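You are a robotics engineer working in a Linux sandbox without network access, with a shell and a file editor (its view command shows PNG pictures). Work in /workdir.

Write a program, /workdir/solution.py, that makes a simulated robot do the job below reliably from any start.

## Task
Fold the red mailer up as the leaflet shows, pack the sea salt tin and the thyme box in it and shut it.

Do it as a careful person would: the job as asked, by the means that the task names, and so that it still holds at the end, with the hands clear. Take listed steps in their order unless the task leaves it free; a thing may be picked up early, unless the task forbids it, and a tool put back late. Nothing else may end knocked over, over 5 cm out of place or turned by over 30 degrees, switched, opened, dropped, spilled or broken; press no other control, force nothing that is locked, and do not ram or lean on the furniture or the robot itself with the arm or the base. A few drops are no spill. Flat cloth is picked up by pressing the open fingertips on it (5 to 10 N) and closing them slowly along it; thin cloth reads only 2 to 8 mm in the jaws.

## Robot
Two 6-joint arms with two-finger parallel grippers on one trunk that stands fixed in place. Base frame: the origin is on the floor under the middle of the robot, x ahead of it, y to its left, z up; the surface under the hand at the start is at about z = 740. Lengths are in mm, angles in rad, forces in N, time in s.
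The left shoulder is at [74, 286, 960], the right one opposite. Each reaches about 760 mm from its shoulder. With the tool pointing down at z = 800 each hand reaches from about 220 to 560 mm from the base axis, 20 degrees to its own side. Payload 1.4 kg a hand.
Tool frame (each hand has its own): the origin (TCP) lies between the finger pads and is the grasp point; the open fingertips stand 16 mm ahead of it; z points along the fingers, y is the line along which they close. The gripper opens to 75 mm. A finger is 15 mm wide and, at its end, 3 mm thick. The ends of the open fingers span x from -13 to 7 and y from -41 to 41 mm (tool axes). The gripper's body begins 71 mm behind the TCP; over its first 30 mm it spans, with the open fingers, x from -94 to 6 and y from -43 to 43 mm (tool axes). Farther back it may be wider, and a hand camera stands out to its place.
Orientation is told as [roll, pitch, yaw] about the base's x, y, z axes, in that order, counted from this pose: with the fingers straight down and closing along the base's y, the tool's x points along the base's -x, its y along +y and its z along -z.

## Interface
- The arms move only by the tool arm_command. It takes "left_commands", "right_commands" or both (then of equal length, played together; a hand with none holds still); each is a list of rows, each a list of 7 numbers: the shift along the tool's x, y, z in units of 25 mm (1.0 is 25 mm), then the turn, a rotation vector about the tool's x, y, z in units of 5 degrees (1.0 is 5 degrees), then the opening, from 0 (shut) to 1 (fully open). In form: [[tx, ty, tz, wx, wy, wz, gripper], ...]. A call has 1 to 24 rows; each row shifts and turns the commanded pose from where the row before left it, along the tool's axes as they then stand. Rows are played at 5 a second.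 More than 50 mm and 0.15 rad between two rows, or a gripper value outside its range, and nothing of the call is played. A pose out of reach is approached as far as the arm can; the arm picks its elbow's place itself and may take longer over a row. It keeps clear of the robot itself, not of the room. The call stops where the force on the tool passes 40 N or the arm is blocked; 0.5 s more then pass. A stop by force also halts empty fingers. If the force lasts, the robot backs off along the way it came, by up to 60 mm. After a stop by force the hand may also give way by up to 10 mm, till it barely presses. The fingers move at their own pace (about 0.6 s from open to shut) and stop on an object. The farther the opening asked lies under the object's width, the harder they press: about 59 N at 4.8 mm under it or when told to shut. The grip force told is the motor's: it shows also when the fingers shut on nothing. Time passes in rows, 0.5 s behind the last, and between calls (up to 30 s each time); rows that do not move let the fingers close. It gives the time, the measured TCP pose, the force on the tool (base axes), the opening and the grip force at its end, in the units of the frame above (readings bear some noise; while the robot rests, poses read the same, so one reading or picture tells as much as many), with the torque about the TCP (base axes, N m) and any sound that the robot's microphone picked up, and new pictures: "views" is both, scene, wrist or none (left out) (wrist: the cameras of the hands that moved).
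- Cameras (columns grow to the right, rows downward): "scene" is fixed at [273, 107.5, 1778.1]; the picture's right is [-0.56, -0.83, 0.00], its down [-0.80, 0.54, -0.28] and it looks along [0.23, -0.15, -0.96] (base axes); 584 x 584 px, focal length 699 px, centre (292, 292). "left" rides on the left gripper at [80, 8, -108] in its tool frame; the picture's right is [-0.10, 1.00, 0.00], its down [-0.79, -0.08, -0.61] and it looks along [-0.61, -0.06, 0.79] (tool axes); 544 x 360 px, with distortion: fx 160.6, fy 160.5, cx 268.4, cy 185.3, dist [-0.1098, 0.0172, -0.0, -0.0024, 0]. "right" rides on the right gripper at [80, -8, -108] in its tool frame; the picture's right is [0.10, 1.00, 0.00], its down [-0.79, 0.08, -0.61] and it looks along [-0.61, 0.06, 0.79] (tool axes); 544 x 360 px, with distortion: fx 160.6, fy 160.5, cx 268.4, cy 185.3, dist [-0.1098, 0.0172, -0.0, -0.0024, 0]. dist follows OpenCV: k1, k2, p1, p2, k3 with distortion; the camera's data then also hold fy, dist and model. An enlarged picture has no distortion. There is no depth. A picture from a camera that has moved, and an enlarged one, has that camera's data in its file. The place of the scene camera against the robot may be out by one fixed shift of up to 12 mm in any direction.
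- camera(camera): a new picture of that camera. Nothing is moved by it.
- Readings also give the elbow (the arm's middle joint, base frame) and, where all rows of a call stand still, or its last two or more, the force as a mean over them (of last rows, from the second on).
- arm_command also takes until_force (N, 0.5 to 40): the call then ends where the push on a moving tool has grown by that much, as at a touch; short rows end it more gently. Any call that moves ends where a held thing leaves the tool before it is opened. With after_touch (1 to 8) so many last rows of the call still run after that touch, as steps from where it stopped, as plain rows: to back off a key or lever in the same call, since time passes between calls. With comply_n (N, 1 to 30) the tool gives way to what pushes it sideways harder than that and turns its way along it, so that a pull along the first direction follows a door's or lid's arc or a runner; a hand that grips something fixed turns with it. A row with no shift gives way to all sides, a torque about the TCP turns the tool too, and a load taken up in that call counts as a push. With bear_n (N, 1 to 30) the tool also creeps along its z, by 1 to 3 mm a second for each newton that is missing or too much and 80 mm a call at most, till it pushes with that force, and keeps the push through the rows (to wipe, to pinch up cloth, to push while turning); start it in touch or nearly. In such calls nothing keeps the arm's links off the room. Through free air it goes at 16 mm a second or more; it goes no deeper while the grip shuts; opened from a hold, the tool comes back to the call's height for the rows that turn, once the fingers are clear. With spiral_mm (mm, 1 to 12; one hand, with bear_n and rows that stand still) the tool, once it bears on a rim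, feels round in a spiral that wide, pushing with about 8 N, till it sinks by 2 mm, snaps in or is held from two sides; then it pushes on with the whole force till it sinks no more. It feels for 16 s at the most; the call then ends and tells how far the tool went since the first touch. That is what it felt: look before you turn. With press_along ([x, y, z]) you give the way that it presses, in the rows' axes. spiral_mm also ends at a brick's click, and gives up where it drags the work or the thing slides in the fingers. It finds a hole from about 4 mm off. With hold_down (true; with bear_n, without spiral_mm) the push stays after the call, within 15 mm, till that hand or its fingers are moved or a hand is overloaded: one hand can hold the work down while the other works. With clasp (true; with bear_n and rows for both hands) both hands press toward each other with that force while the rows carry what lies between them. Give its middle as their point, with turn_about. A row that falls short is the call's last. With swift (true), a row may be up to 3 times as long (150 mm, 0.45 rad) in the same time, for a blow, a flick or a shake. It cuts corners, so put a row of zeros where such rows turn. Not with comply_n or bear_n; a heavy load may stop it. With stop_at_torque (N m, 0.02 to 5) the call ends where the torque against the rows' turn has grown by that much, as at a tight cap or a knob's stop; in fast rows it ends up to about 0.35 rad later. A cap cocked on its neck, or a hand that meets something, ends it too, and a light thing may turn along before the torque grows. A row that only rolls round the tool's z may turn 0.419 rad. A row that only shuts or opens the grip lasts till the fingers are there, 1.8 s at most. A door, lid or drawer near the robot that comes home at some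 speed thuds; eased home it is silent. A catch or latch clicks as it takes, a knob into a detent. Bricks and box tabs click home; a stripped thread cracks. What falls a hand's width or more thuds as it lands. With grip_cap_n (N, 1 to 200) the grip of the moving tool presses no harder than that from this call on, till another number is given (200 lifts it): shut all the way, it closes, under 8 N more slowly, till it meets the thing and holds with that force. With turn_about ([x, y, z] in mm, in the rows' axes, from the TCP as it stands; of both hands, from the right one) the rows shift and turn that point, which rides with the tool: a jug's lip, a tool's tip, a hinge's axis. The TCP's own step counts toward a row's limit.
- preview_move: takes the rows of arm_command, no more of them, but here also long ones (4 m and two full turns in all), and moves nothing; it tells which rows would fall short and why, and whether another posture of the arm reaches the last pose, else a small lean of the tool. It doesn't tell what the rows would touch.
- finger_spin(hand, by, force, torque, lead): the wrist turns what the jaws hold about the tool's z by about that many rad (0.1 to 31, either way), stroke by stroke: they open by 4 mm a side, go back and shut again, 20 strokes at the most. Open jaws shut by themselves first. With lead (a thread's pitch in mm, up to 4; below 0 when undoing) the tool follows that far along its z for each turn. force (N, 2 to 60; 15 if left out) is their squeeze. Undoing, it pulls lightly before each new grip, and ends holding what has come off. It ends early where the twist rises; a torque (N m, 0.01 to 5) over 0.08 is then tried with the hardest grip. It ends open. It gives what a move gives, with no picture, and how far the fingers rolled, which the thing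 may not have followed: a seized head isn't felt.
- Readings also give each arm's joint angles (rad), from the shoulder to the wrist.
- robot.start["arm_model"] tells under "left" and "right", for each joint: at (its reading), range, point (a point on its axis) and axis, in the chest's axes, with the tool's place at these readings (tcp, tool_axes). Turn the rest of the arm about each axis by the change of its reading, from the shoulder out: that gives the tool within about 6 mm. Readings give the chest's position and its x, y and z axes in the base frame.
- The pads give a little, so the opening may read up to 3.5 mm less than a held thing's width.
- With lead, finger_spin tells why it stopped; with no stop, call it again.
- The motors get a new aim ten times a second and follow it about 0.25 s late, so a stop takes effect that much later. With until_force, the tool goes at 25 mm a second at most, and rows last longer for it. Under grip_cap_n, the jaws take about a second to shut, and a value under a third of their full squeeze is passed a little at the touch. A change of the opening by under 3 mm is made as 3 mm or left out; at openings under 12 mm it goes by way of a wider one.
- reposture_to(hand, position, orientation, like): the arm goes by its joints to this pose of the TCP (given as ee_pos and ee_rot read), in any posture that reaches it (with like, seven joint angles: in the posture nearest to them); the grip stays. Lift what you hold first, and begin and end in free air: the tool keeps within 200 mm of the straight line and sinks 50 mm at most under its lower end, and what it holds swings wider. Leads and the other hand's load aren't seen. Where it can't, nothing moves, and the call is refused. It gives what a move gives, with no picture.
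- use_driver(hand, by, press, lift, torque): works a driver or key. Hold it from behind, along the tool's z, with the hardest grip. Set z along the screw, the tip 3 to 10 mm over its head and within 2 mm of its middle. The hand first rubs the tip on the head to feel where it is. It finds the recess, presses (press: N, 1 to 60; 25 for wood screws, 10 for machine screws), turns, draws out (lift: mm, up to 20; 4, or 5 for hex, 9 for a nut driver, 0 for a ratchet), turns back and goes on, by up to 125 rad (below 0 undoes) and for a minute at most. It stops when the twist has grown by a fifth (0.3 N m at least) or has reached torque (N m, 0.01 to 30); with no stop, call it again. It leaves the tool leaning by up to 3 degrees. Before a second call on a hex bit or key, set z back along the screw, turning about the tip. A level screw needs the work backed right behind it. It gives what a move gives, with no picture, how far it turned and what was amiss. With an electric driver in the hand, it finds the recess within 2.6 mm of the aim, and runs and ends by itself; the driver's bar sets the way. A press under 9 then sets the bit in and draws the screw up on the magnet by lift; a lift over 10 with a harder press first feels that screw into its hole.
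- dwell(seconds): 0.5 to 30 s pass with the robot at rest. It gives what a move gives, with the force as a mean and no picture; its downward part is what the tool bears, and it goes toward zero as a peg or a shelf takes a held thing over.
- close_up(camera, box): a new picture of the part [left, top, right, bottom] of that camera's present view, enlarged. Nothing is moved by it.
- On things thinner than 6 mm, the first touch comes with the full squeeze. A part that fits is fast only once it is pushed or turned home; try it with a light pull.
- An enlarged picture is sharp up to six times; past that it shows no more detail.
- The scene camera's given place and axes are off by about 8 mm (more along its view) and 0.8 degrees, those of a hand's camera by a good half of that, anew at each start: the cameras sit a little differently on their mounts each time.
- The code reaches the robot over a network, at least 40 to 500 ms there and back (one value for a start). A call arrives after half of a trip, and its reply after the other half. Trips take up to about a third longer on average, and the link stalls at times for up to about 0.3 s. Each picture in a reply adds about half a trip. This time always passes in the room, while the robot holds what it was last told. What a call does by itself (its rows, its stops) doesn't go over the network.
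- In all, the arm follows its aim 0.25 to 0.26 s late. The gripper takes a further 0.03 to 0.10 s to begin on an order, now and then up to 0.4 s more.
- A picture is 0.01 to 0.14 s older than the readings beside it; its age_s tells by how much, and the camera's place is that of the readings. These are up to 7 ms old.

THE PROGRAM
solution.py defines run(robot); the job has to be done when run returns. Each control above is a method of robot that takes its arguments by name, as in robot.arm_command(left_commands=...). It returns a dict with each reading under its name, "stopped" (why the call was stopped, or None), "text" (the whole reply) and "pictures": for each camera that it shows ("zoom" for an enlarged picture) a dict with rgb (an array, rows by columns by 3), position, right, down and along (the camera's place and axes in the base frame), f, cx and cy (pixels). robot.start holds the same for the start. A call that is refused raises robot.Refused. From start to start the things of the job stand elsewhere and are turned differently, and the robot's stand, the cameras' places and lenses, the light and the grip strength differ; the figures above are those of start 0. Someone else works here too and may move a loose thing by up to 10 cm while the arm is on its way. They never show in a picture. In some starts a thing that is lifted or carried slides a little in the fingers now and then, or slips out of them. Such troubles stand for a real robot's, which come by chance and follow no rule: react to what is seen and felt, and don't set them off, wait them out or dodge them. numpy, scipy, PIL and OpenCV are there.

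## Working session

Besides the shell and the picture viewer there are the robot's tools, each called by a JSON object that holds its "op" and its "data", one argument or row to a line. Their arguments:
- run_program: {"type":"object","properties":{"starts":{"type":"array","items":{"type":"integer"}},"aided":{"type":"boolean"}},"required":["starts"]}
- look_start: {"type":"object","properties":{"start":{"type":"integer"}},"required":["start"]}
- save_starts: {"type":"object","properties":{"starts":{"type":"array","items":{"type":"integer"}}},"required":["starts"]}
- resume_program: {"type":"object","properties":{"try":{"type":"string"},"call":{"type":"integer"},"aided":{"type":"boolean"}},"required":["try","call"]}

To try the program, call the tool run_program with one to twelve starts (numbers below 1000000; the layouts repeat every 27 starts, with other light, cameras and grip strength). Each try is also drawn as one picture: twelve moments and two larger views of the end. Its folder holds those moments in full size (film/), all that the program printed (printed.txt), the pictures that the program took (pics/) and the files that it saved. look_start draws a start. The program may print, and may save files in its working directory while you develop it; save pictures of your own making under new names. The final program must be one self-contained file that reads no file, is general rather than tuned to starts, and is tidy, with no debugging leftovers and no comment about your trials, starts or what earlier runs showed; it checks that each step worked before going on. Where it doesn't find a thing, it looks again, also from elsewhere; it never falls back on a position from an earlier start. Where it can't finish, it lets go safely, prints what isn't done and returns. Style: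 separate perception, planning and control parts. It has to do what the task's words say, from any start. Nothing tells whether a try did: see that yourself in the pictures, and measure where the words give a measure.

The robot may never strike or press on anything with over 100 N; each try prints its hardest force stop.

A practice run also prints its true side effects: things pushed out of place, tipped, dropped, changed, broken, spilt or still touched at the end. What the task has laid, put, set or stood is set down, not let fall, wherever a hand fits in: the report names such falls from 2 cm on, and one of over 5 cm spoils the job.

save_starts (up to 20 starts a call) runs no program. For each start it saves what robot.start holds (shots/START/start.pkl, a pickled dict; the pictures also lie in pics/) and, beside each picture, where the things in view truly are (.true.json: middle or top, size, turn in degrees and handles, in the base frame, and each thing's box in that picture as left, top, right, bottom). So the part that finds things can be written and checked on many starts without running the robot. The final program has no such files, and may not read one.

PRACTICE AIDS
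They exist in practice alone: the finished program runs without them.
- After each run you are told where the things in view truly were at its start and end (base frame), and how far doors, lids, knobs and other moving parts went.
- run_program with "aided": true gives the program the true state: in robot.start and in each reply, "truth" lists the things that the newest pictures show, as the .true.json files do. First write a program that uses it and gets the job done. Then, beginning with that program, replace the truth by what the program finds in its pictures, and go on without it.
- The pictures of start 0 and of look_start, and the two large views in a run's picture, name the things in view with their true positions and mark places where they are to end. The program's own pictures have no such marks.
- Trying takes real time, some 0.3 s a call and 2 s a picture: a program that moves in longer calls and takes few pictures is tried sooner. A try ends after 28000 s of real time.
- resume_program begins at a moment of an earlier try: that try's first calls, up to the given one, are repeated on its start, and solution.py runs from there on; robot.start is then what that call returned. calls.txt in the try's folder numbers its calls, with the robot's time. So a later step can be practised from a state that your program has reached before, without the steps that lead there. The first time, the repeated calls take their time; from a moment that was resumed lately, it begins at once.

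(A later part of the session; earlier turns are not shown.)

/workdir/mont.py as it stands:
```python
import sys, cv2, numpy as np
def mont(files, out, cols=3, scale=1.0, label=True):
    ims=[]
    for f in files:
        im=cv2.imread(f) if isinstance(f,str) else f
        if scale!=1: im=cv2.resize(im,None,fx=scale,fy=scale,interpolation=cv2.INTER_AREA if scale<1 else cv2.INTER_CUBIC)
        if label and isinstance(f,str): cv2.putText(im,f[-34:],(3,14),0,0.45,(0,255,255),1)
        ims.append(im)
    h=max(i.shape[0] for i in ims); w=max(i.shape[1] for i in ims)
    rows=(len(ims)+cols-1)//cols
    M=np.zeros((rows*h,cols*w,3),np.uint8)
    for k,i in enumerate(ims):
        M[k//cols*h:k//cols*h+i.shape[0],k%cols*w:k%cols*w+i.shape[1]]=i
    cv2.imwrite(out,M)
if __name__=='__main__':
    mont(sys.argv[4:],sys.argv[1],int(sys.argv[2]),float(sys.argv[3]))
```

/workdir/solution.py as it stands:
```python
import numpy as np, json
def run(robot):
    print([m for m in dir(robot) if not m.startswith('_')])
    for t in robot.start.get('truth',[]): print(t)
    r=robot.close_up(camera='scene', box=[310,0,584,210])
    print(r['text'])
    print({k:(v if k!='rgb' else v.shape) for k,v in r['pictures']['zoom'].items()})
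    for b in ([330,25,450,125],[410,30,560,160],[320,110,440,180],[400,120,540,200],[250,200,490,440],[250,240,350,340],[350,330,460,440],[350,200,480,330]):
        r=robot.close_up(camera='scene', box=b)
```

View /tmp/m.png

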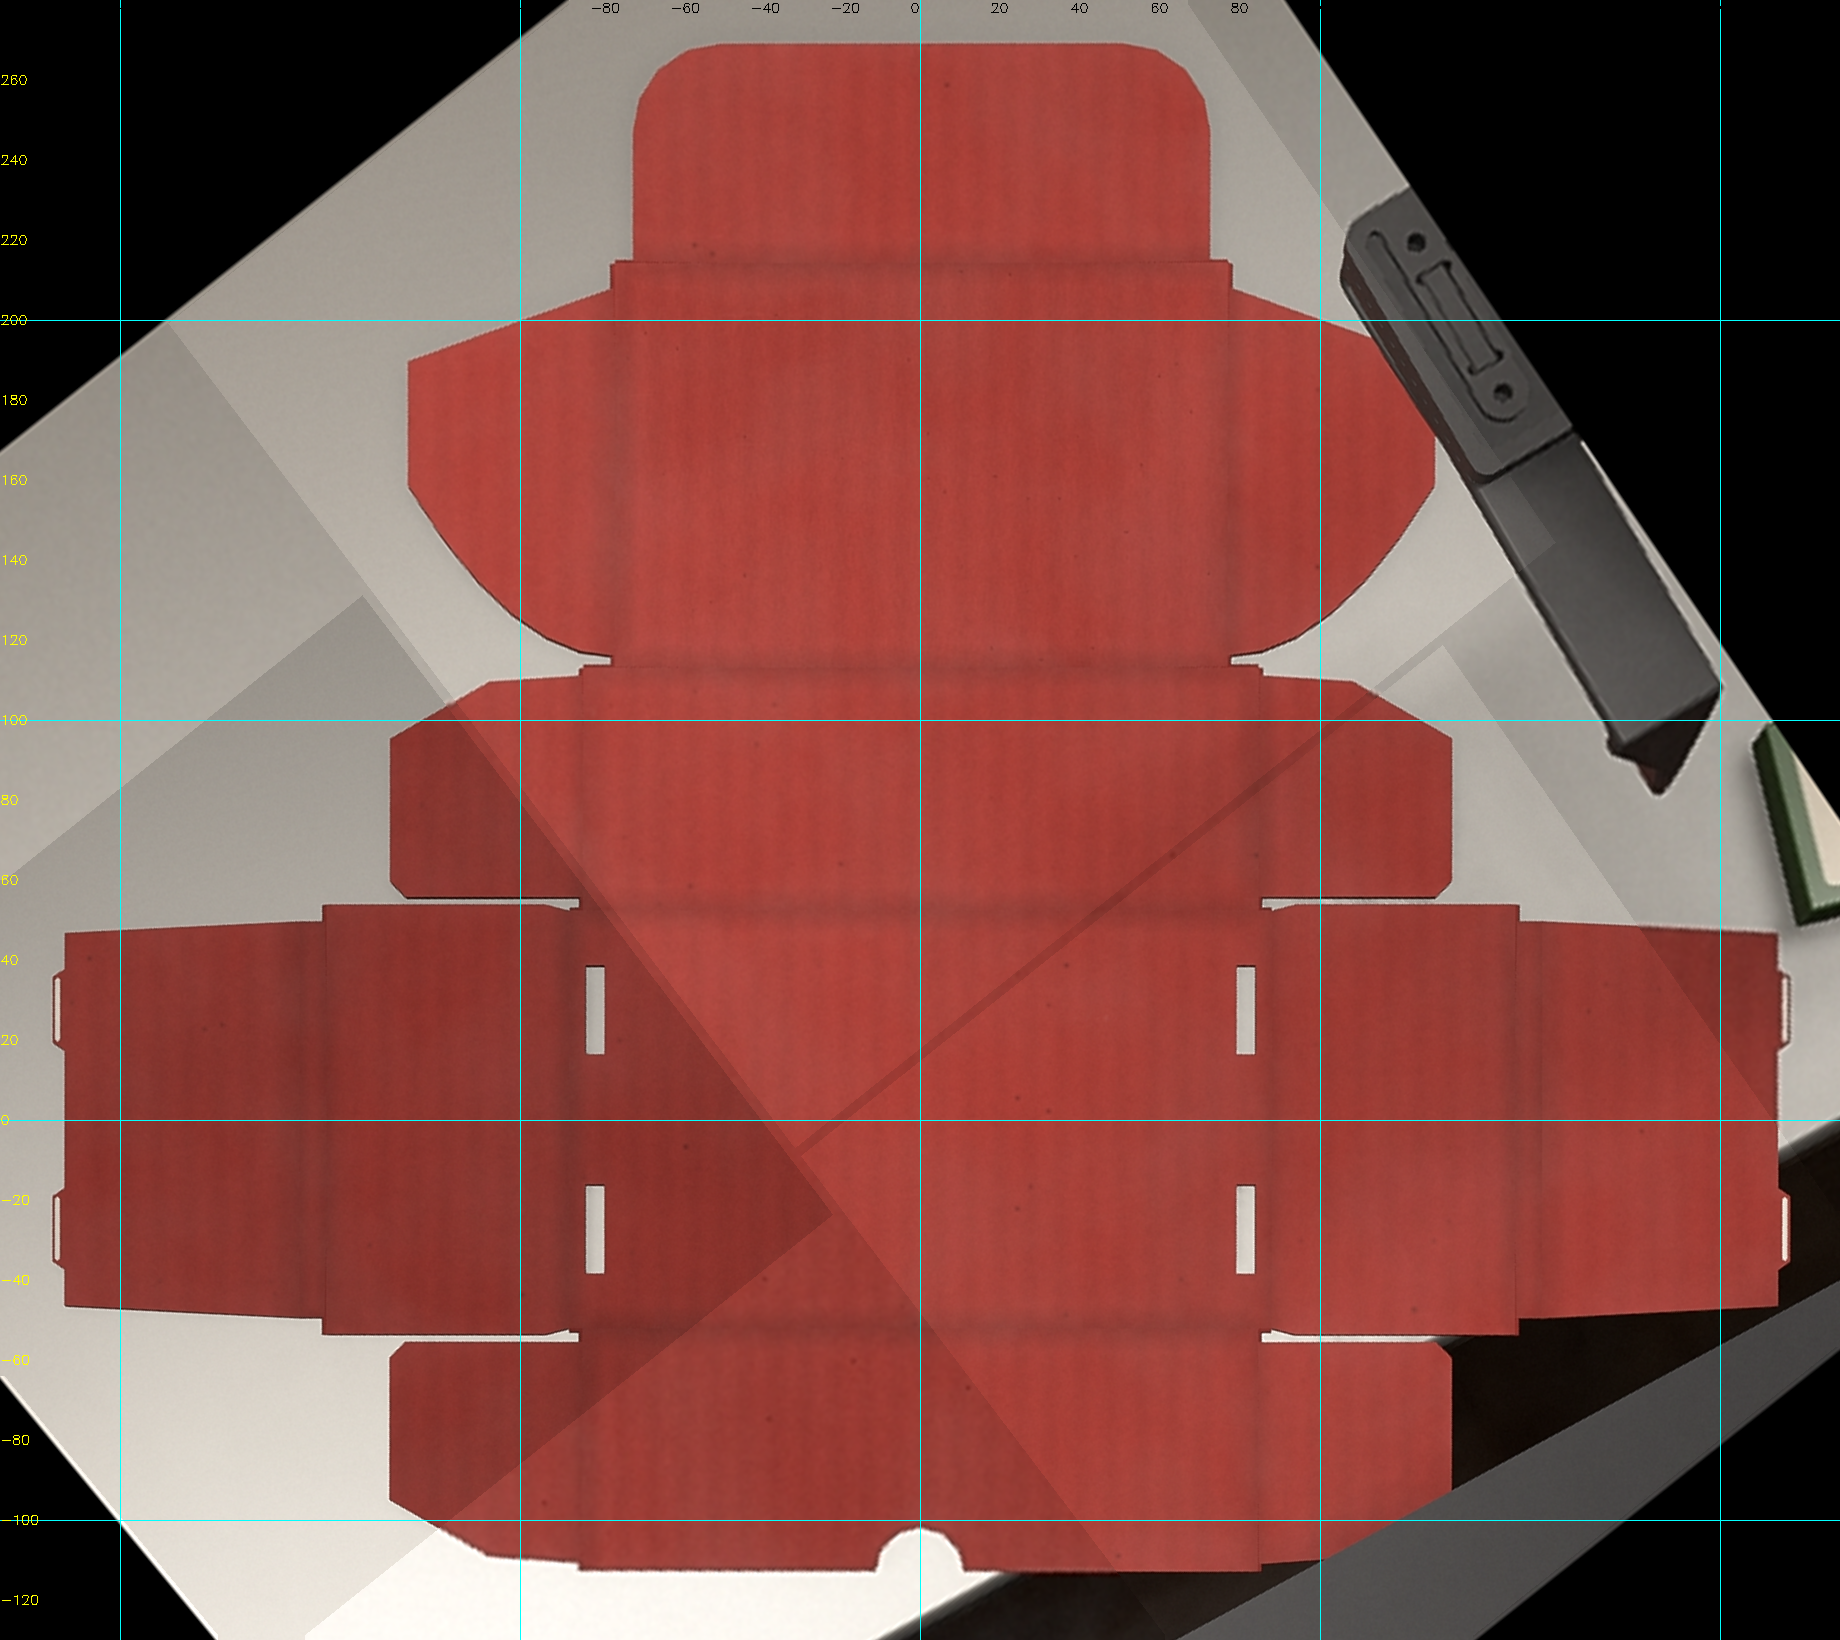

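```bash
mkdir -p /workdir/src /workdir/exp; cd /workdir
cat > src/kin.py <<'E'
import numpy as np
from scipy.spatial.transform import Rotation

# ---------------------------------------------------------------- geometry

X, Y, Z = np.eye(3)


def unit(v):
    v = np.asarray(v, float)
    return v / np.linalg.norm(v)


def rotvec(v):
    """Rotation matrix of a rotation vector."""
    x, y, z = v
    angle = np.sqrt(x * x + y * y + z * z)
    if angle < 1e-12:
        return np.eye(3)
    k = np.array([[0, -z, y], [z, 0, -x], [-y, x, 0]]) / angle
    return np.eye(3) + np.sin(angle) * k + (1 - np.cos(angle)) * k @ k


def rotlog(rot):
    return Rotation.from_matrix(rot).as_rotvec()


def turn(axis, degrees):
    return rotvec(unit(axis) * np.radians(degrees))


def pose(rot=None, pos=(0, 0, 0)):
    out = np.eye(4)
    if rot is not None:
        out[:3, :3] = rot
    out[:3, 3] = pos
    return out


def inverse(p):
    return pose(p[:3, :3].T, -p[:3, :3].T @ p[:3, 3])


def apply(p, points):
    return np.asarray(points, float) @ p[:3, :3].T + p[:3, 3]


def about(point, rot):
    """The pose that turns space by rot about a point."""
    point = np.asarray(point, float)
    return pose(rot, point - rot @ point)


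TOOL_DOWN = np.diag([-1.0, 1.0, -1.0])


def read_pose(reply, side):
    rot = Rotation.from_euler('xyz', reply[side + '_ee_rot']).as_matrix() @ TOOL_DOWN
    return pose(rot, reply[side + '_ee_pos'])


class Kinematics:
    """Forward and closed-form inverse kinematics of one arm."""

    USED = [0, 1, 3, 4, 5, 6]

    def __init__(self, model, chest):
        self.at = np.array(model['at'])[self.USED]
        self.range = np.array(model['range'])[self.USED]
        self.points = np.array(model['point'])[self.USED] + chest
        self.axes = np.array(model['axis'])[self.USED]
        self.tool = pose(Rotation.from_matrix(np.array(model['tool_axes']).T).as_matrix(),
                         np.array(model['tcp']) + chest)
        upright = np.array([0, 0, 0, 0, np.pi / 2, 0])
        self.tool, self.points, self.axes = self.chain(upright)
        self.at = upright
        base, shoulder, elbow, pitch, yaw, roll = self.points
        self.base = np.array([base[0], base[1], shoulder[2]])
        self.offset = shoulder[0] - base[0]
        self.upper = np.linalg.norm(elbow - shoulder)
        self.fore = np.linalg.norm(pitch - elbow)
        self.crook = np.arctan2(pitch[0] - elbow[0], pitch[2] - elbow[2])
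        self.link = yaw[2] - pitch[2]
        self.wrist = apply(inverse(self.tool), [roll[0], roll[1], yaw[2]])

    def chain(self, q):
        """Tool pose, and each joint's point and axis, at joint angles q."""
        total, points, axes = np.eye(4), [], []
        for point, axis, change in zip(self.points, self.axes, q - self.at):
            points.append(apply(total, point))
            axes.append(total[:3, :3] @ axis)
            total = total @ about(point, rotvec(unit(axis) * change))
        return total @ self.tool, np.array(points), np.array(axes)

    def forward(self, q):
        return self.chain(q)[0]

    def solve(self, tool):
        """Joint angles for a tool pose, and the least room (rad) left to any limit."""
        wrist = apply(tool, self.wrist) - self.base
        heading = np.arctan2(wrist[1], wrist[0])
        radial = np.array([np.cos(heading), np.sin(heading), 0])
        across = np.array([-radial[1], radial[0], 0])
        along = tool[:3, 2]
        pitch = np.arctan2(along @ radial, along[2]) % (2 * np.pi)
        out = np.hypot(wrist[0], wrist[1]) - self.offset - self.link * np.sin(pitch)
        up = wrist[2] - self.link * np.cos(pitch)
        cosine = (out ** 2 + up ** 2 - self.upper ** 2 - self.fore ** 2) / (2 * self.upper * self.fore)
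        bend = np.arccos(np.clip(cosine, -1, 1))
        q = np.zeros(6)
        q[0] = heading * np.sign(self.axes[0][2])
        q[1] = np.arctan2(out, up) - np.arctan2(self.fore * np.sin(bend), self.upper + self.fore * np.cos(bend))
        q[2] = bend - self.crook
        q[3] = pitch - q[1] - q[2]
        q[4] = np.pi / 2 - np.arcsin(np.clip(along @ across, -1, 1)) * np.sign(self.axes[4][0])
        rest = self.forward(q)[:3, :3].T @ tool[:3, :3]
        q[5] = np.arctan2(rest[1, 0], rest[0, 0]) * np.sign(self.axes[5][2])
        room = min((q - self.range[:, 0]).min(), (self.range[:, 1] - q).min(), bend if cosine < 1 else 1 - cosine)
        return q, room
E
python3 - <<'E'
import sys,pickle; sys.path.insert(0,'src')
from kin import *
np.set_printoptions(precision=3,suppress=True)
s=pickle.load(open('shots/0/start.pkl','rb'))
for side in ['left','right']:
    k=Kinematics(s['arm_model'][side],np.array([0,0,960.]))
    print(k.points.round(1).tolist(),k.axes.round(3).tolist(),k.upper,k.fore,k.crook,k.link,k.wrist)
    for i in [0,3,6,8]:
        t=pickle.load(open(f'shots/{i}/start.pkl','rb'))
        q=np.array(t[side+'_joint angles'])[k.USED]; P=read_pose(t,side)
        print(k.forward(q)[:3,3]-P[:3,3],rotlog(k.forward(q)[:3,:3].T@P[:3,:3]),k.solve(P)[0]-q)
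E
cat > exp/e1.py <<'E'
def run(robot):
    np.set_printoptions(precision=3,suppress=True,linewidth=200)
    s=robot.start
    K={h:Kinematics(s['arm_model'][h],np.array([0,0,960.])) for h in('left','right')}
    cmd={h:read_pose(s,h) for h in K}
    def go(h,P,g=1,n=None,verbose=False,**kw):
        A=cmd[h]; d=inverse(A)@P; w=rotlog(d[:3,:3])
        n=n or int(max(np.linalg.norm(d[:3,3])/30,np.linalg.norm(w)/.13))+1
        rows=[];prev=A
        for i in range(1,n+1):
            B=A@pose(rotvec(w*i/n),d[:3,3]*i/n); e=inverse(prev)@B; prev=B
            rows.append([*map(float,e[:3,3]/25),*map(float,np.degrees(rotlog(e[:3,:3]))/5),g])
        if verbose: print(robot.preview_move(**{h+'_commands':rows}))
        r=robot.arm_command(**{h+'_commands':rows},**kw); cmd[h]=P
        M=read_pose(r,h); q=np.array(r[h+'_joint angles'])[K[h].USED]
        if verbose: print(r['text'], list(r))
        print(h,r['clock'],n,'err',(M[:3,3]-P[:3,3]).round(1),'dq',q-K[h].solve(P)[0],'F',r[h+'_wrist_force'],r['stopped'])
        return r
    go('left',pose(TOOL_DOWN,[330,200,900]),verbose=True)
    for i in range(3): go('left',cmd['left'])
    for i in range(5): go('left',pose(TOOL_DOWN,[330,200,900+2*i+2]))
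    for i in range(5): go('left',pose(TOOL_DOWN,[330,200+2*i+2,910]))
    go('left',pose(TOOL_DOWN,[330,200,800]))
    go('left',pose(TOOL_DOWN,[430,200,800]))
    go('left',pose(TOOL_DOWN,[330,200,800]))
    go('left',pose(TOOL_DOWN,[330,200,900]))
    go('right',pose(TOOL_DOWN,[280,-450,950]))
    def shot(c):
        p=robot.start['pictures']['scene']; d=np.array(c)-p['position']; z=d@p['along']
        x=p['cx']+p['f']*(d@p['right'])/z; y=p['cy']+p['f']*(d@p['down'])/z; r=p['f']*150/z
        robot.close_up(camera='scene',box=[int(x-r),int(y-r),int(x+r),int(y+r)])
    p=robot.start['pictures']['scene']
    tcp=np.array([480,-40,950.]); view=unit(tcp-p['position']); z=unit([.75,-.66,0]); z=unit(z-view*(z@view))
    for a in (0,90,-90):
        x=turn(z,a)@view; R=np.stack([x,np.cross(z,x),z],1)
        print(K['left'].solve(pose(R,tcp)))
        if a==-90: go('left',pose(np.stack([view,np.cross(z,view),z],1),tcp))
        for g in (1,0):
            go('left',pose(R,tcp),g); go('left',pose(R,tcp),g,n=3); shot(tcp-z*90)
    robot.camera(camera='left')
    robot.close_up(camera='left',box=[178,120,358,240])
E
cat src/kin.py exp/e1.py > solution.py
```

```text
[[60.0, 300.0, 919.1], [79.9, 300.0, 960.0], [80.0, 300.0, 1224.0], [20.0, 299.9, 1469.0], [-19.5, 300.0, 1542.9], [20.0, 300.0, 1578.3]] [[0.0, 0.0, -1.0], [-0.0, 1.0, 0.0], [-0.0, 1.0, 0.0], [-0.0, 1.0, 0.0], [-1.0, -0.0, -0.0], [-0.0, -0.0, -1.0]] 263.97185456029206 252.2382405584053 -0.24023643297064526 73.90579029100991 [ -44.055    0.033 -166.386]
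[-0.21  -0.152 -0.019] [0.001 0.    0.   ] [-0.001  0.    -0.    -0.    -0.001 -0.001]
[-0.088  0.205 -0.254] [0. 0. 0.] [ 0.     0.001 -0.002  0.001 -0.001  0.   ]
[ 0.528  0.094 -0.002] [-0.001  0.003  0.   ] [0.    0.    0.    0.002 0.002 0.   ]
[ 0.169 -0.145 -0.299] [-0.001 -0.     0.   ] [-0.    -0.    -0.001  0.001  0.001 -0.   ]
[[60.0, -300.0, 919.1], [80.0, -300.0, 960.0], [80.0, -299.9, 1224.0], [20.0, -300.0, 1469.0], [-19.6, -300.0, 1543.0], [19.9, -300.0, 1578.3]] [[0.0, 0.0, 1.0], [-0.0, 1.0, 0.0], [-0.0, 1.0, -0.0], [-0.0, 1.0, 0.0], [1.0, 0.0, -0.0], [0.0, -0.0, 1.0]] 263.9920832146295 252.21833795344872 -0.24028398919032345 74.01526155718648 [ -44.014    0.006 -166.29 ]
[-0.16   0.279 -0.085] [0.001 0.001 0.   ] [-0.     0.001 -0.002  0.002  0.001 -0.   ]
[-0.291  0.122  0.037] [ 0.001 -0.001 -0.001] [ 0.     0.001 -0.001 -0.001  0.    -0.   ]
[0.227 0.038 0.024] [-0.     0.001  0.   ] [-0.     0.     0.     0.    -0.001  0.   ]
[ 0.159 -0.072  0.04 ] [-0.001  0.     0.   ] [-0.  0. -0.  0. -0. -0.]
```

{"op": "run_program", "data": {
  "starts": [13]
}}

```text
start 13: the program ran to its end; ended at 47 s after 41 calls; force stops 0; side effects: none; picture: runs/005_start13/film.png
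truly, at the start (base frame, mm): red mailer middle [414.0, -38.0, 741.0], turned -59.0 degrees; sea salt tin middle [662.0, 226.0, 749.0], turned 129.0 degrees; red mailer inside top [418.0, -36.0, 743.0], turned -59.0 degrees; thyme box middle [504.0, -331.0, 749.0], turned -157.0 degrees; grooved side middle [390.0, -555.0, 764.0], turned 90.0 degrees; grooved side middle [460.0, -555.0, 764.0], turned -90.0 degrees; bamboo tray middle [499.0, 530.0, 750.0], turned -90.0 degrees; red mailer left inner wall middle [319.0, 122.0, 741.0], turned to 0.0 degrees (shut 90.0, open 0.0); carved tile middle [550.0, -540.0, 748.0], turned -96.0 degrees; red mailer left wall top middle [336.0, 94.0, 741.0], turned to 0.0 degrees (shut 90.0, open 0.0); carved tile middle [550.0, -620.0, 748.0], turned -86.0 degrees; red mailer right front ear middle [400.0, -172.0, 741.0], turned to -0.0 degrees (shut 90.0, open 0.0); red mailer left back ear middle [429.0, 97.0, 741.0], turned to 0.0 degrees (shut 90.0, open 0.0); red mailer left outer wall middle [353.0, 65.0, 741.0], turned to -0.0 degrees (shut 90.0, open 0.0); red mailer left lid wing middle [505.0, 132.0, 741.0], turned to 0.0 degrees (shut 90.0, open 0.0)
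truly, at the end (base frame, mm): red mailer middle [414.0, -38.0, 741.0], turned -59.0 degrees; sea salt tin middle [662.0, 226.0, 749.0], turned 129.0 degrees; red mailer inside top [418.0, -36.0, 743.0], turned -59.0 degrees; thyme box middle [504.0, -331.0, 749.0], turned -157.0 degrees; red mailer back wall middle [486.0, 5.0, 741.0], turned to -0.0 degrees (shut 90.0, open 0.0); red mailer right back ear middle [540.0, -89.0, 741.0], turned to 0.0 degrees (shut 90.0, open 0.0); red mailer right outer wall middle [475.0, -140.0, 741.0], turned to -0.0 degrees (shut 90.0, open 0.0); red mailer lid middle [555.0, 47.0, 741.0], turned to -0.0 degrees (shut 90.0, open 0.0); red mailer right lid wing middle [606.0, -39.0, 741.0], turned to 0.0 degrees (shut 90.0, open 0.0); red mailer right wall top middle [493.0, -169.0, 741.0], turned to 0.0 degrees (shut 90.0, open 0.0); red mailer left back ear middle [429.0, 97.0, 741.0], turned to 0.0 degrees (shut 90.0, open 0.0); red mailer front wall middle [343.0, -80.0, 741.0], turned to 0.0 degrees (shut 90.0, open 0.0); grooved side middle [390.0, -555.0, 764.0], turned 90.0 degrees; red mailer right inner wall middle [510.0, -197.0, 741.0], turned to 0.0 degrees (shut 90.0, open 0.0); red mailer right front ear middle [400.0, -172.0, 741.0], turned to -0.0 degrees (shut 90.0, open 0.0); red mailer left lid wing middle [505.0, 132.0, 741.0], turned to 0.0 degrees (shut 90.0, open 0.0)
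truly, parts that move: red mailer left inner wall turns from 90 (shut) to 0 (open) degrees: 0 at the start, 0 to 0 on the way, 0 at the end; red mailer left wall top turns from 90 (shut) to 0 (open) degrees: 0 at the start, 0 to 0 on the way, 0 at the end; red mailer right front ear turns from 90 (shut) to 0 (open) degrees: -0 at the start, -0 to -0 on the way, -0 at the end; red mailer left back ear turns from 90 (shut) to 0 (open) degrees: 0 at the start, 0 to 0 on the way, 0 at the end; red mailer left outer wall turns from 90 (shut) to 0 (open) degrees: -0 at the start, -0 to -0 on the way, -0 at the end; red mailer left lid wing turns from 90 (shut) to 0 (open) degrees: 0 at the start, 0 to 0 on the way, 0 at the end; red mailer left front ear turns from 90 (shut) to 0 (open) degrees: -0 at the start, -0 to -0 on the way, -0 at the end; red mailer back wall turns from 90 (shut) to 0 (open) degrees: -0 at the start, -0 to -0 on the way, -0 at the end
 -0.006] F [-2.5, 0.6, -1.0] None
left 11.9 1 err [ 0.  -2.8 -1.6] dq [ 0.004  0.002  0.005 -0.009 -0.011  0.   ] F [-2.5, 0.0, -2.0] None
left 12.8 1 err [ 0.1 -4.5 -1.6] dq [ 0.008  0.004  0.002 -0.008 -0.011  0.005] F [-2.2, -1.3, -0.9] None
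left 13.6 1 err [ 0.7 -4.7 -1.7] dq [ 0.007  0.006 -0.001 -0.008 -0.011  0.011] F [-1.2, -1.7, 0.1] None
left 15.1 4 err [-1.8  2.9  7.3] dq [-0.011 -0.015 -0.009  0.037 -0.011 -0.013] F [0.6, 1.0, 2.5] None
left 16.5 4 err [ 5.2 -5.5  5.7] dq [ 0.006 -0.029  0.019 -0.035 -0.009  0.016] F [-7.0, 0.5, 1.3] None
left 18.0 4 err [-7.2  3.5 -3.7] dq [-0.008  0.028 -0.013  0.036 -0.011 -0.018] F [5.9, -0.3, -2.6] None
left 19.4 4 err [ 1.9  0.2 -9.9] dq [-0.008  0.02   0.018 -0.035 -0.011 -0.013] F [0.7, 1.6, -4.2] None
right 20.7 3 err [-3.3 -3.3  7.7] dq [-0.01  -0.007 -0.021  0.029  0.005 -0.026] F [0.6, -1.9, 3.2] None
(array([ 0.697,  0.528,  2.241, -1.238,  1.531, -0.355]), np.float64(0.29788342301816595))
left 24.3 15 err [ -1.2   8.4 -11.6] dq [-0.006 -0.018  0.016  0.062  0.024  0.03 ] F [-4.4, 4.8, 3.2] None
left 25.6 3 err [ 0.2  5.7 -1.4] dq [-0.006 -0.018  0.012  0.027  0.014  0.018] F [-4.1, 4.8, 2.6] None
left 27.1 1 err [0.1 5.5 0.1] dq [-0.006 -0.018  0.01   0.02   0.014  0.015] F [-2.5, 3.5, 3.2] None
left 28.3 3 err [0.1 5.3 0.2] dq [-0.006 -0.018  0.01   0.02   0.014  0.015] F [-4.4, 4.9, 3.6] None
(array([ 0.766,  0.737,  2.225, -1.431,  1.6  , -1.929]), np.float64(0.10461199932191945))
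left 31.8 13 err [-1.1  2.7 -2. ] dq [-0.003 -0.025  0.018  0.028 -0.008  0.049] F [-4.5, 4.1, 5.2] None
left 33.0 3 err [-1.1  2.4  0.5] dq [-0.003 -0.025  0.016  0.023 -0.008  0.021] F [-4.4, 4.4, 4.4] None
left 34.4 1 err [-1.1  2.2  0.8] dq [-0.003 -0.025  0.016  0.024 -0.005  0.02 ] F [-3.3, 4.1, 3.4] None
left 35.7 3 err [-1.1  2.1  0.8] dq [-0.002 -0.025  0.016  0.024 -0.005  0.02 ] F [-2.7, 3.6, 4.8] None
(array([ 0.547,  0.635,  2.21 , -1.315,  1.382,  1.222]), np.float64(0.2210600667769691))
left 39.1 13 err [  0.    0.  -10.9] dq [ 0.006  0.031 -0.    -0.017  0.014 -0.045] F [0.7, -2.8, -6.0] None
left 42.4 13 err [-3.   0.5 -1. ] dq [ 0.006 -0.026  0.014  0.032  0.009 -0.046] F [-5.8, 1.3, 4.2] None
left 43.6 3 err [-2.9  0.2  0.8] dq [ 0.006 -0.024  0.012  0.029  0.007 -0.014] F [-5.7, 2.2, 5.3] None
left 45.1 1 err [-2.8  0.1  1.8] dq [ 0.006 -0.022  0.012  0.022  0.009 -0.014] F [-6.2, 1.4, 4.8] None
left 46.4 3 err [-2.7  0.1  1.8] dq [ 0.005 -0.022  0.012  0.022  0.007 -0.014] F [-4.9, 1.6, 5.0] None
```

```bash
cd /workdir; head -c 3600 runs/005_start13/printed.txt; ls runs/005_start13/pics/*.png; python3 mont.py /tmp/m.png 3 1 $(ls runs/005_start13/pics/*.png | tail -n +4)
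```

```text
{'stopped': None, 'text': 'every row is in reach', 'every row is in reach': '', 'pictures': {}}
clock: 2.6
left_ee_pos: [322.5, 204.4, 899.6]
left_ee_rot: [-0.007, 0.018, -0.025]
left_wrist_force: [-6.0, 2.4, -1.3]
left_moment: [0.03, 0.09, -0.11]
left_finger_gap: 74.9
left_finger_force: 0.1
left_joint angles: [0.3, 0.248, 0.0, 1.873, 1.037, 1.56, 0.276]
left_elbow: [141.0, 275.1, 1216.0]
right_ee_pos: [246.9, -479.0, 997.4]
right_ee_rot: [-0.002, 0.014, -0.013]
right_wrist_force: [0.0, 0.4, 0.3]
right_moment: [-0.02, -0.02, 0.04]
right_finger_gap: 74.9
right_finger_force: 0.1
right_joint angles: [-0.656, 0.087, 0.0, 1.669, 1.396, 1.58, -0.642]
right_elbow: [93.9, -326.0, 1223.0]
left joints allow a turn about the tool's z of: [2.443, -1.745]
chest position: [0.0, 0.0, 960.0]
chest axes: [[1.0, 0.0, 0.0], [0.0, 1.0, 0.0], [0.0, 0.0, 1.0]] ['stopped', 'text', 'clock', 'left_ee_pos', 'left_ee_rot', 'left_wrist_force', 'left_moment', 'left_finger_gap', 'left_finger_force', 'left_joint angles', 'left_elbow', 'right_ee_pos', 'right_ee_rot', 'right_wrist_force', 'right_moment', 'right_finger_gap', 'right_finger_force', 'right_joint angles', 'right_elbow', "left joints allow a turn about the tool's z of", 'chest position', 'chest axes', 'pictures']
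left 2.6 9 err [-7.5  4.4 -0.4] dq [-0.008 -0.015  0.025  0.007 -0.011 -0.032] F [-6.0, 2.4, -1.3] None
left 3.4 1 err [-6.8  3.5 -0.4] dq [-0.008 -0.015  0.023  0.005 -0.011 -0.018] F [-6.6, 3.5, -1.1] None
left 4.3 1 err [-6.7  3.5 -0.3] dq [-0.008 -0.013  0.023  0.005 -0.011 -0.018] F [-6.0, 3.1, -1.3] None
left 5.1 1 err [-6.6  3.4 -0.3] dq [-0.008 -0.013  0.023  0.005 -0.011 -0.018] F [-6.1, 2.0, -0.3] None
left 6.0 1 err [-5.3  3.  -0.6] dq [-0.008 -0.011  0.021 -0.001 -0.011 -0.018] F [-5.7, 2.5, -1.3] None
left 6.8 1 err [-3.2  2.3 -1.4] dq [-0.008 -0.009  0.02  -0.008 -0.011 -0.017] F [-5.6, 2.5, -0.9] None
left 7.7 1 err [-2.3  1.8 -2.6] dq [-0.008 -0.009  0.022 -0.015 -0.011 -0.017] F [-5.6, 3.1, -1.5] None
left 8.5 1 err [-0.4  1.4 -1.8] dq [-0.008 -0.007  0.015 -0.014 -0.011 -0.017] F [-5.6, 2.8, -1.7] None
left 9.3 1 err [-0.9  1.2 -2.7] dq [-0.006 -0.005  0.016 -0.015 -0.011 -0.015] F [-4.5, 2.8, -2.4] None
left 10.2 1 err [-0.8 -0.6 -1.7] dq [-0.002 -0.003  0.01  -0.01  -0.011 -0.011] F [-3.1, 1.1, -2.5] None
left 11.1 1 err [-0.3 -2.1 -1.8] dq [ 0.    -0.     0.007 -0.009 -0.011 -0.006] F [-2.5, 0.6, -1.0] None
left 11.9 1 err [ 0.  -2.8 -1.6] dq [ 0.004  0.002  0.005 -0.009 -0.011  0.   ] F [-2.5, 0.0, -2.0] None
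left 12.8 1 err [ 0.1 -4.5 -1.6] dq [ 0.008  0.004  0.002 -0.008 -0.011  0.005] F [-2.2, -1.3, -0.9] None
left 13.6 1 err [ 0.7 -4.7 -1.7] dq [ 0.007  0.006 -0.001 -0.008 -0.011  0.011] F [-1.2, -1.7, 0.1] None
left 15.1 4 err [-1.8  2.9  7.3] dq [-0.011 -0.015 -0.009  0.037 -0.011 -0.013] F [0.6, 1.0, 2.5] None
left 16.5 4 err [ 5.2 -5.5  5.7] dq [ 0.006 -0.029  0.019 -0.035 -0.009  0.016] F [-7.0, 0.5, 1.3] None
left 18.0 4 err [-7.2  3.5 -3.7] dq [-0.008  0.028 -0.013  0.036 -0.011 -0.018] F [5.9, -0.3, -2.6] None
left 19.4 4 err [ 1.9  0.2 -9.9] dq [-0.008  0.02   0.018 -0.035 -0.011 -0.013] F [0.7, 1.6, -4.2] None
right 20.7 3 err [-3.3 -3.3  7.7] dq [-0.01  -0.007 -0.021  0.029  0.005 -0.026] F [0.6, -1.9, 3.2] None
(array([ 0.697,  0.528,  2.241, -1.238,  1.531, -0.355]), np.float64(0.29788342301816595))
left 24.3 15 err [ -1.2   8.4 -11.6] dq [-0.006 -0.018  0.016  0.062  0.024  0.03 ] F [-4.4, 4.8, 3.2] None
left 25.6 3 err [ 0.2  5.7 -1.4] dq [-0.006 -0.018  0.012  0.027  0.014  0.018] F [-4.1, 4.8, 2.6] None
left 27.1 1 err [0.1 5.5 0.1] dq [-0.006 -0.018  0.0runs/005_start13/pics/000_left.png
runs/005_start13/pics/000_right.png
runs/005_start13/pics/000_scene.png
runs/005_start13/pics/027_zoom.png
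runs/005_start13/pics/030_zoom.png
runs/005_start13/pics/034_zoom.png
runs/005_start13/pics/037_zoom.png
runs/005_start13/pics/042_zoom.png
runs/005_start13/pics/046_zoom.png
runs/005_start13/pics/047_left.png
runs/005_start13/pics/048_zoom.png
```

View /tmp/m.png

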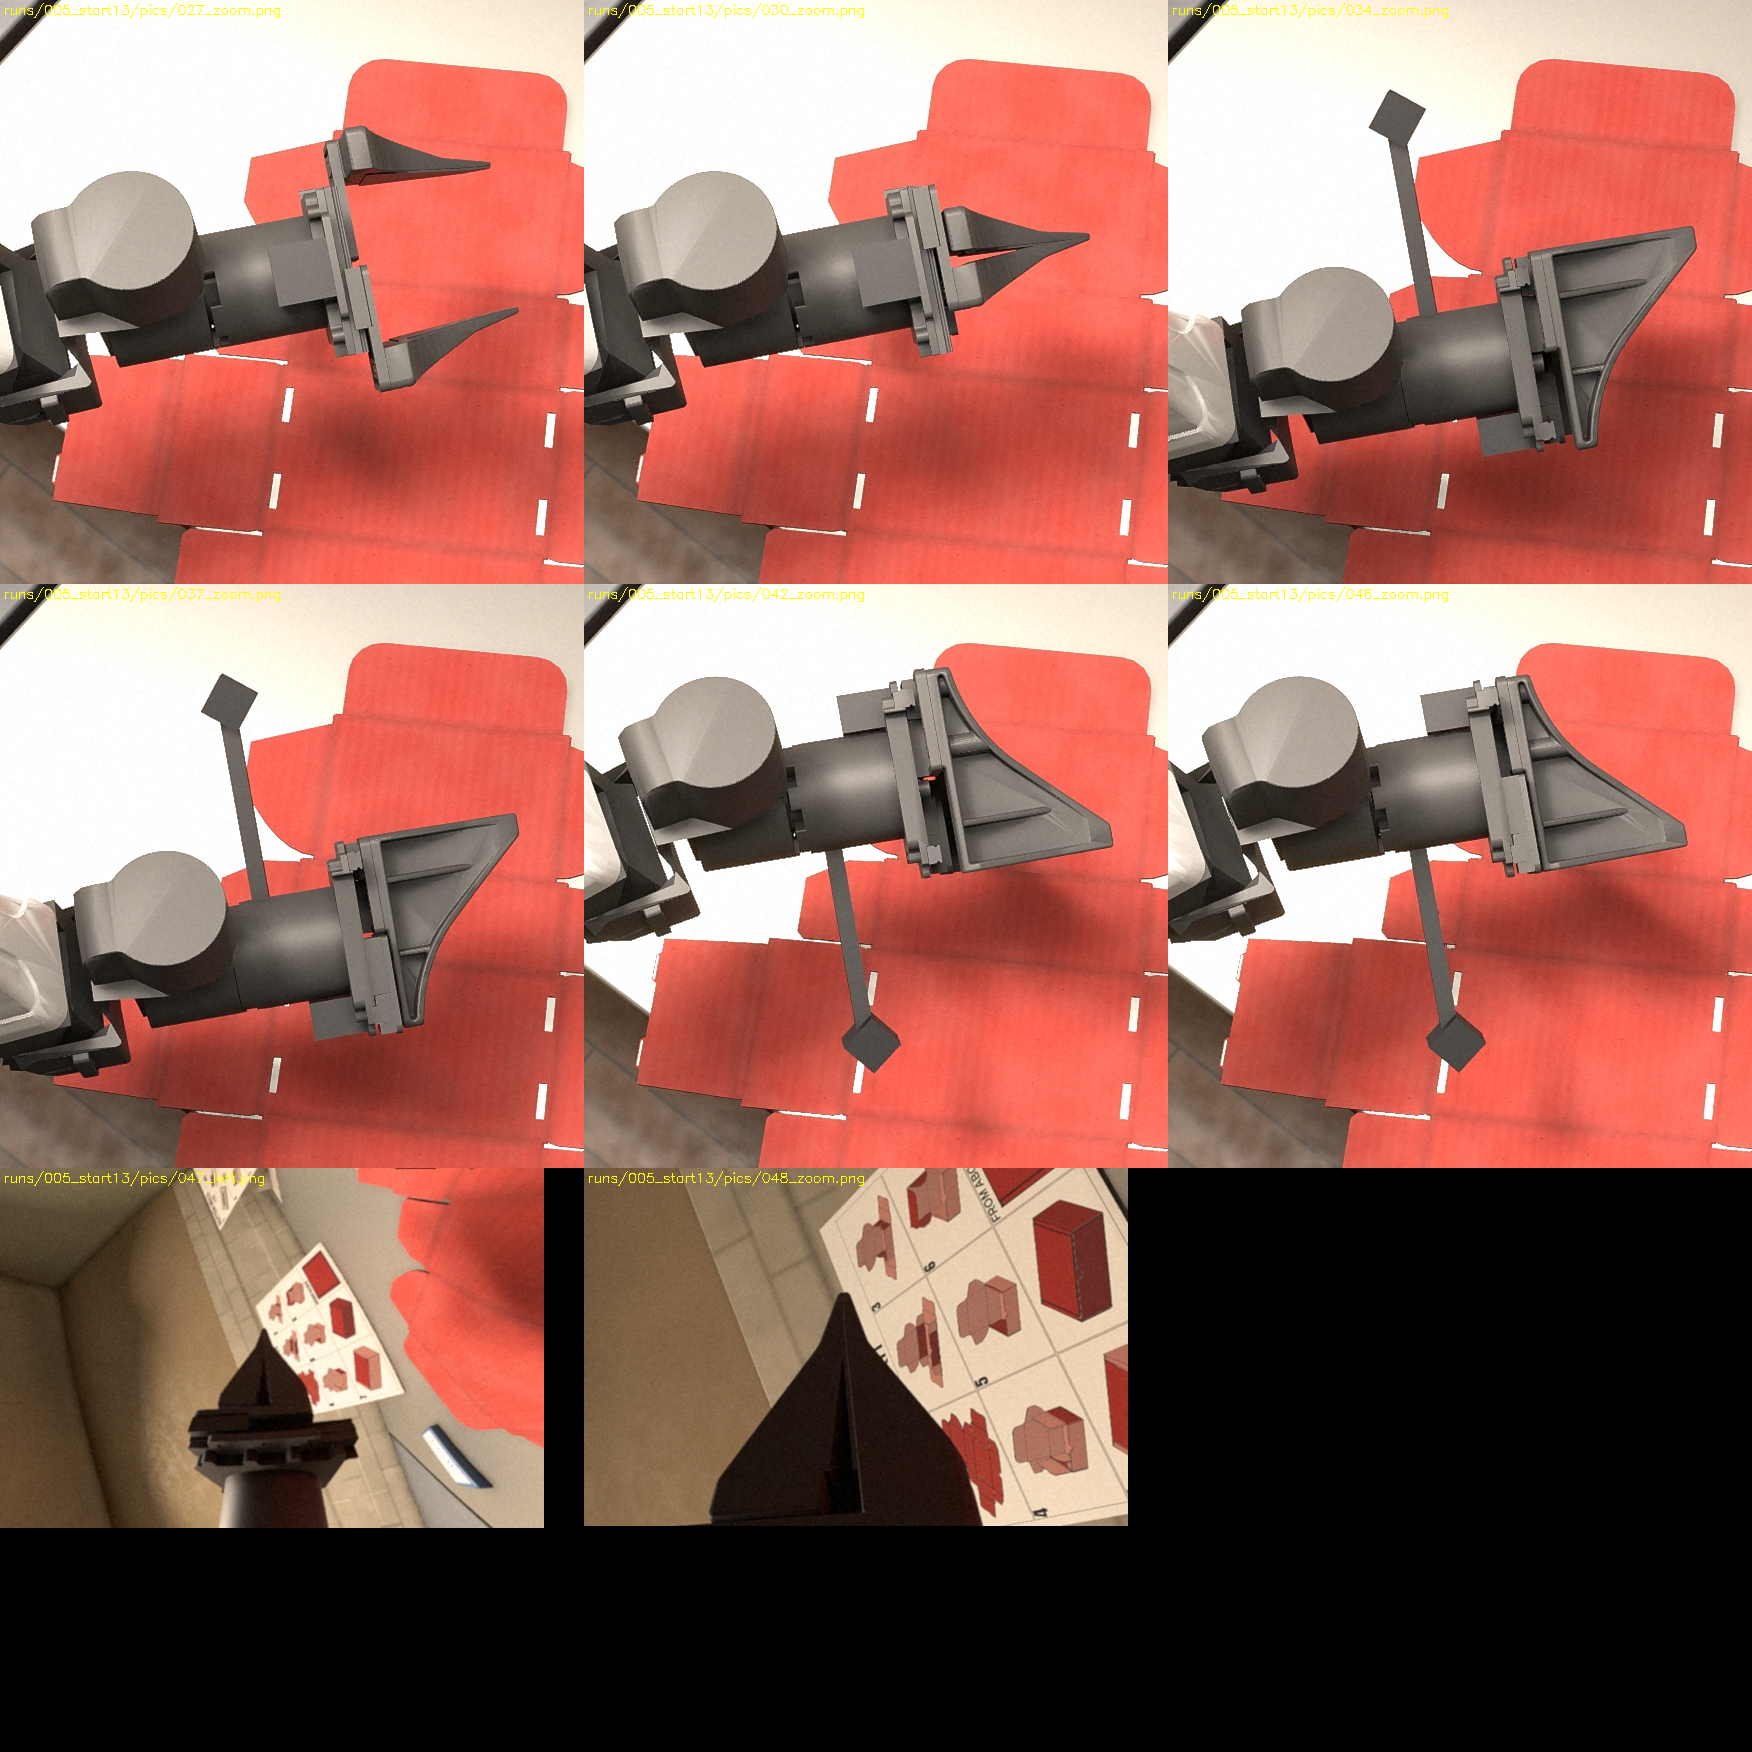

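```bash
cd /workdir
cat > exp/base.py <<'E'
import pickle
np.set_printoptions(precision=3,suppress=True,linewidth=200)
FR=np.array([.008,.022,.016,.022,.011,.018])
class Rig:
    def __init__(s,robot):
        s.robot=robot; s.r=robot.start
        am=robot.start.get('arm_model') or pickle.load(open('/workdir/shots/0/start.pkl','rb'))['arm_model']
        s.K={h:Kinematics(am[h],np.array([0,0,960.])) for h in('left','right')}
        s.cmd={h:read_pose(s.r,h) for h in s.K}; s.aim=dict(s.cmd); s.ff={h:np.zeros(6) for h in s.K}; s.g={h:1.0 for h in s.K}
        s.log=[]; s.truth={}; s.note(s.r)
    def note(s,r):
        for t in r.get('truth',[]): s.truth[t['name'].replace('red mailer ','')]=t
    def q(s,h): return np.array(s.r[h+'_joint angles'])[s.K[h].USED]
    def path(s,h,way,step=25,**kw):
        Ps=[];A=s.aim[h]
        for P in way:
            d=inverse(A)@P; w=rotlog(d[:3,:3]); n=int(max(np.linalg.norm(d[:3,3])/step,np.linalg.norm(w)/.09))+1
            Ps+=[A@pose(rotvec(w*i/n),d[:3,3]*i/n) for i in range(1,n+1)]; A=P
        K=s.K[h]; q0=K.solve(s.aim[h])[0]; rows=[]; prev=s.cmd[h]
        for P in Ps:
            q,room=K.solve(P)
            if room<0.03: print('ROOM',h,room,q)
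            s.ff[h]=np.clip(s.ff[h]+np.clip((q-q0)*8,-FR,FR),-FR,FR); q0=q
            B=K.forward(q+s.ff[h]); e=inverse(prev)@B
            n=int(max(np.linalg.norm(e[:3,3])/49,np.linalg.norm(rotlog(e[:3,:3]))/.148))+1; p0=prev
            for i in range(1,n+1):
                C=p0@pose(rotvec(rotlog(e[:3,:3])*i/n),e[:3,3]*i/n); f=inverse(prev)@C; prev=C
                rows.append([*map(float,f[:3,3]/25),*map(float,np.degrees(rotlog(f[:3,:3]))/5),s.g[h]])
        s.aim[h]=A; s.cmd[h]=prev
        for i in range(0,len(rows),24):
            s.r=s.robot.arm_command(**{h+'_commands':rows[i:i+24]},**kw)
            if s.r['stopped']: print('STOP',s.r['stopped'])
            extra=[l for l in s.r['text'].split('\n') if not l.startswith(('left','right','chest','clock'))]
            if extra: print('  >>',extra)
        s.log.append(dict(h=h,cmd=prev,aim=A,r={k:v for k,v in s.r.items() if k!='pictures'}))
        return s.r
    def go(s,h,P,**kw): return s.path(h,[P],**kw)
    def err(s,h): return (read_pose(s.r,h)[:3,3]-s.aim[h][:3,3]).round(1)
    def look(s,cam='scene'):
        r=s.robot.camera(camera=cam); s.note(r); return r
    def zoom(s,c,half=200):
        p=s.scene if hasattr(s,'scene') else s.robot.start['pictures']['scene']; d=np.array(c)-p['position']; z=d@p['along']
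        x=p['cx']+p['f']*(d@p['right'])/z; y=p['cy']+p['f']*(d@p['down'])/z; r=p['f']*half/z
        r=s.robot.close_up(camera='scene',box=[int(x-r),int(y-r),int(x+r),int(y+r)]); s.note(r); return r
    def M(s):
        t=s.truth['red mailer']; return pose(turn(Z,t['yaw']),[*t['centre'][:2],740])
    def angles(s):
        t=s.truth['red mailer']
        return str(t['centre'])+' '+str(t['yaw'])+' '+str(t['tilt'])+' '+' '.join(''.join(w[0] for w in k.split())+'=%.1f'%t['now'] for k,t in s.truth.items() if abs(t.get('now',0))>0.5)
    def save(s): pickle.dump(s.log,open('log.pkl','wb'))
def tool(tip,z,x,at=(0,0,16)):
    z=unit(z); x=unit(np.array(x,float)-z*(z@np.array(x,float))); R=np.stack([x,np.cross(z,x),z],1)
    return pose(R,np.array(tip,float)-R@np.array(at,float))
E
cat > exp/e2.py <<'E'
def run(robot):
    g=Rig(robot); M=g.M(); print(g.angles())
    g.g['left']=0; g.g['right']=0
    L=lambda u,v,w: M@tool([u,v,w],[.35,.1,-1],[0,-1,0])
    g.path('left',[L(-30,0,80)]); g.path('left',[L(-30,0,3),L(-30,0,-20)],step=10); print('hold',g.err('left'),g.r['left_wrist_force'])
    # scoop right inner wall, finger flat side facing the wall
    R=lambda u,v,w,a=45: M@tool([u,v,w],[-np.sin(np.radians(a)),0,-np.cos(np.radians(a))],[0,-1,0])
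    g.path('right',[R(235,0,80)]); g.path('right',[R(235,0,-5)],step=10); print('down',g.err('right'),g.r['right_wrist_force'],'truth' in g.r)
    for u in (220,205,190):
        g.go('right',R(u,0,-5),step=4); r=g.zoom(apply(M,[150,0,0])); print(u,g.err('right'),g.r['right_wrist_force'],'truth' in r,g.angles())
    for a in (10,25,45,70,90):
        p=[88+95*np.cos(np.radians(a)),0,95*np.sin(np.radians(a))]
        g.go('right',R(*p),step=6); g.zoom(apply(M,[100,0,0])); print(a,g.err('right'),g.r['right_wrist_force'],g.angles())
    g.go('right',R(230,0,120),step=15); g.zoom(apply(M,[100,0,0])); print('released',g.r['clock'],g.angles())
    robot.dwell(seconds=10); g.zoom(apply(M,[100,0,0])); print('released',g.angles())
    g.save()
E
cat src/kin.py exp/base.py exp/e2.py > solution.py
```

```text
(no output)
```

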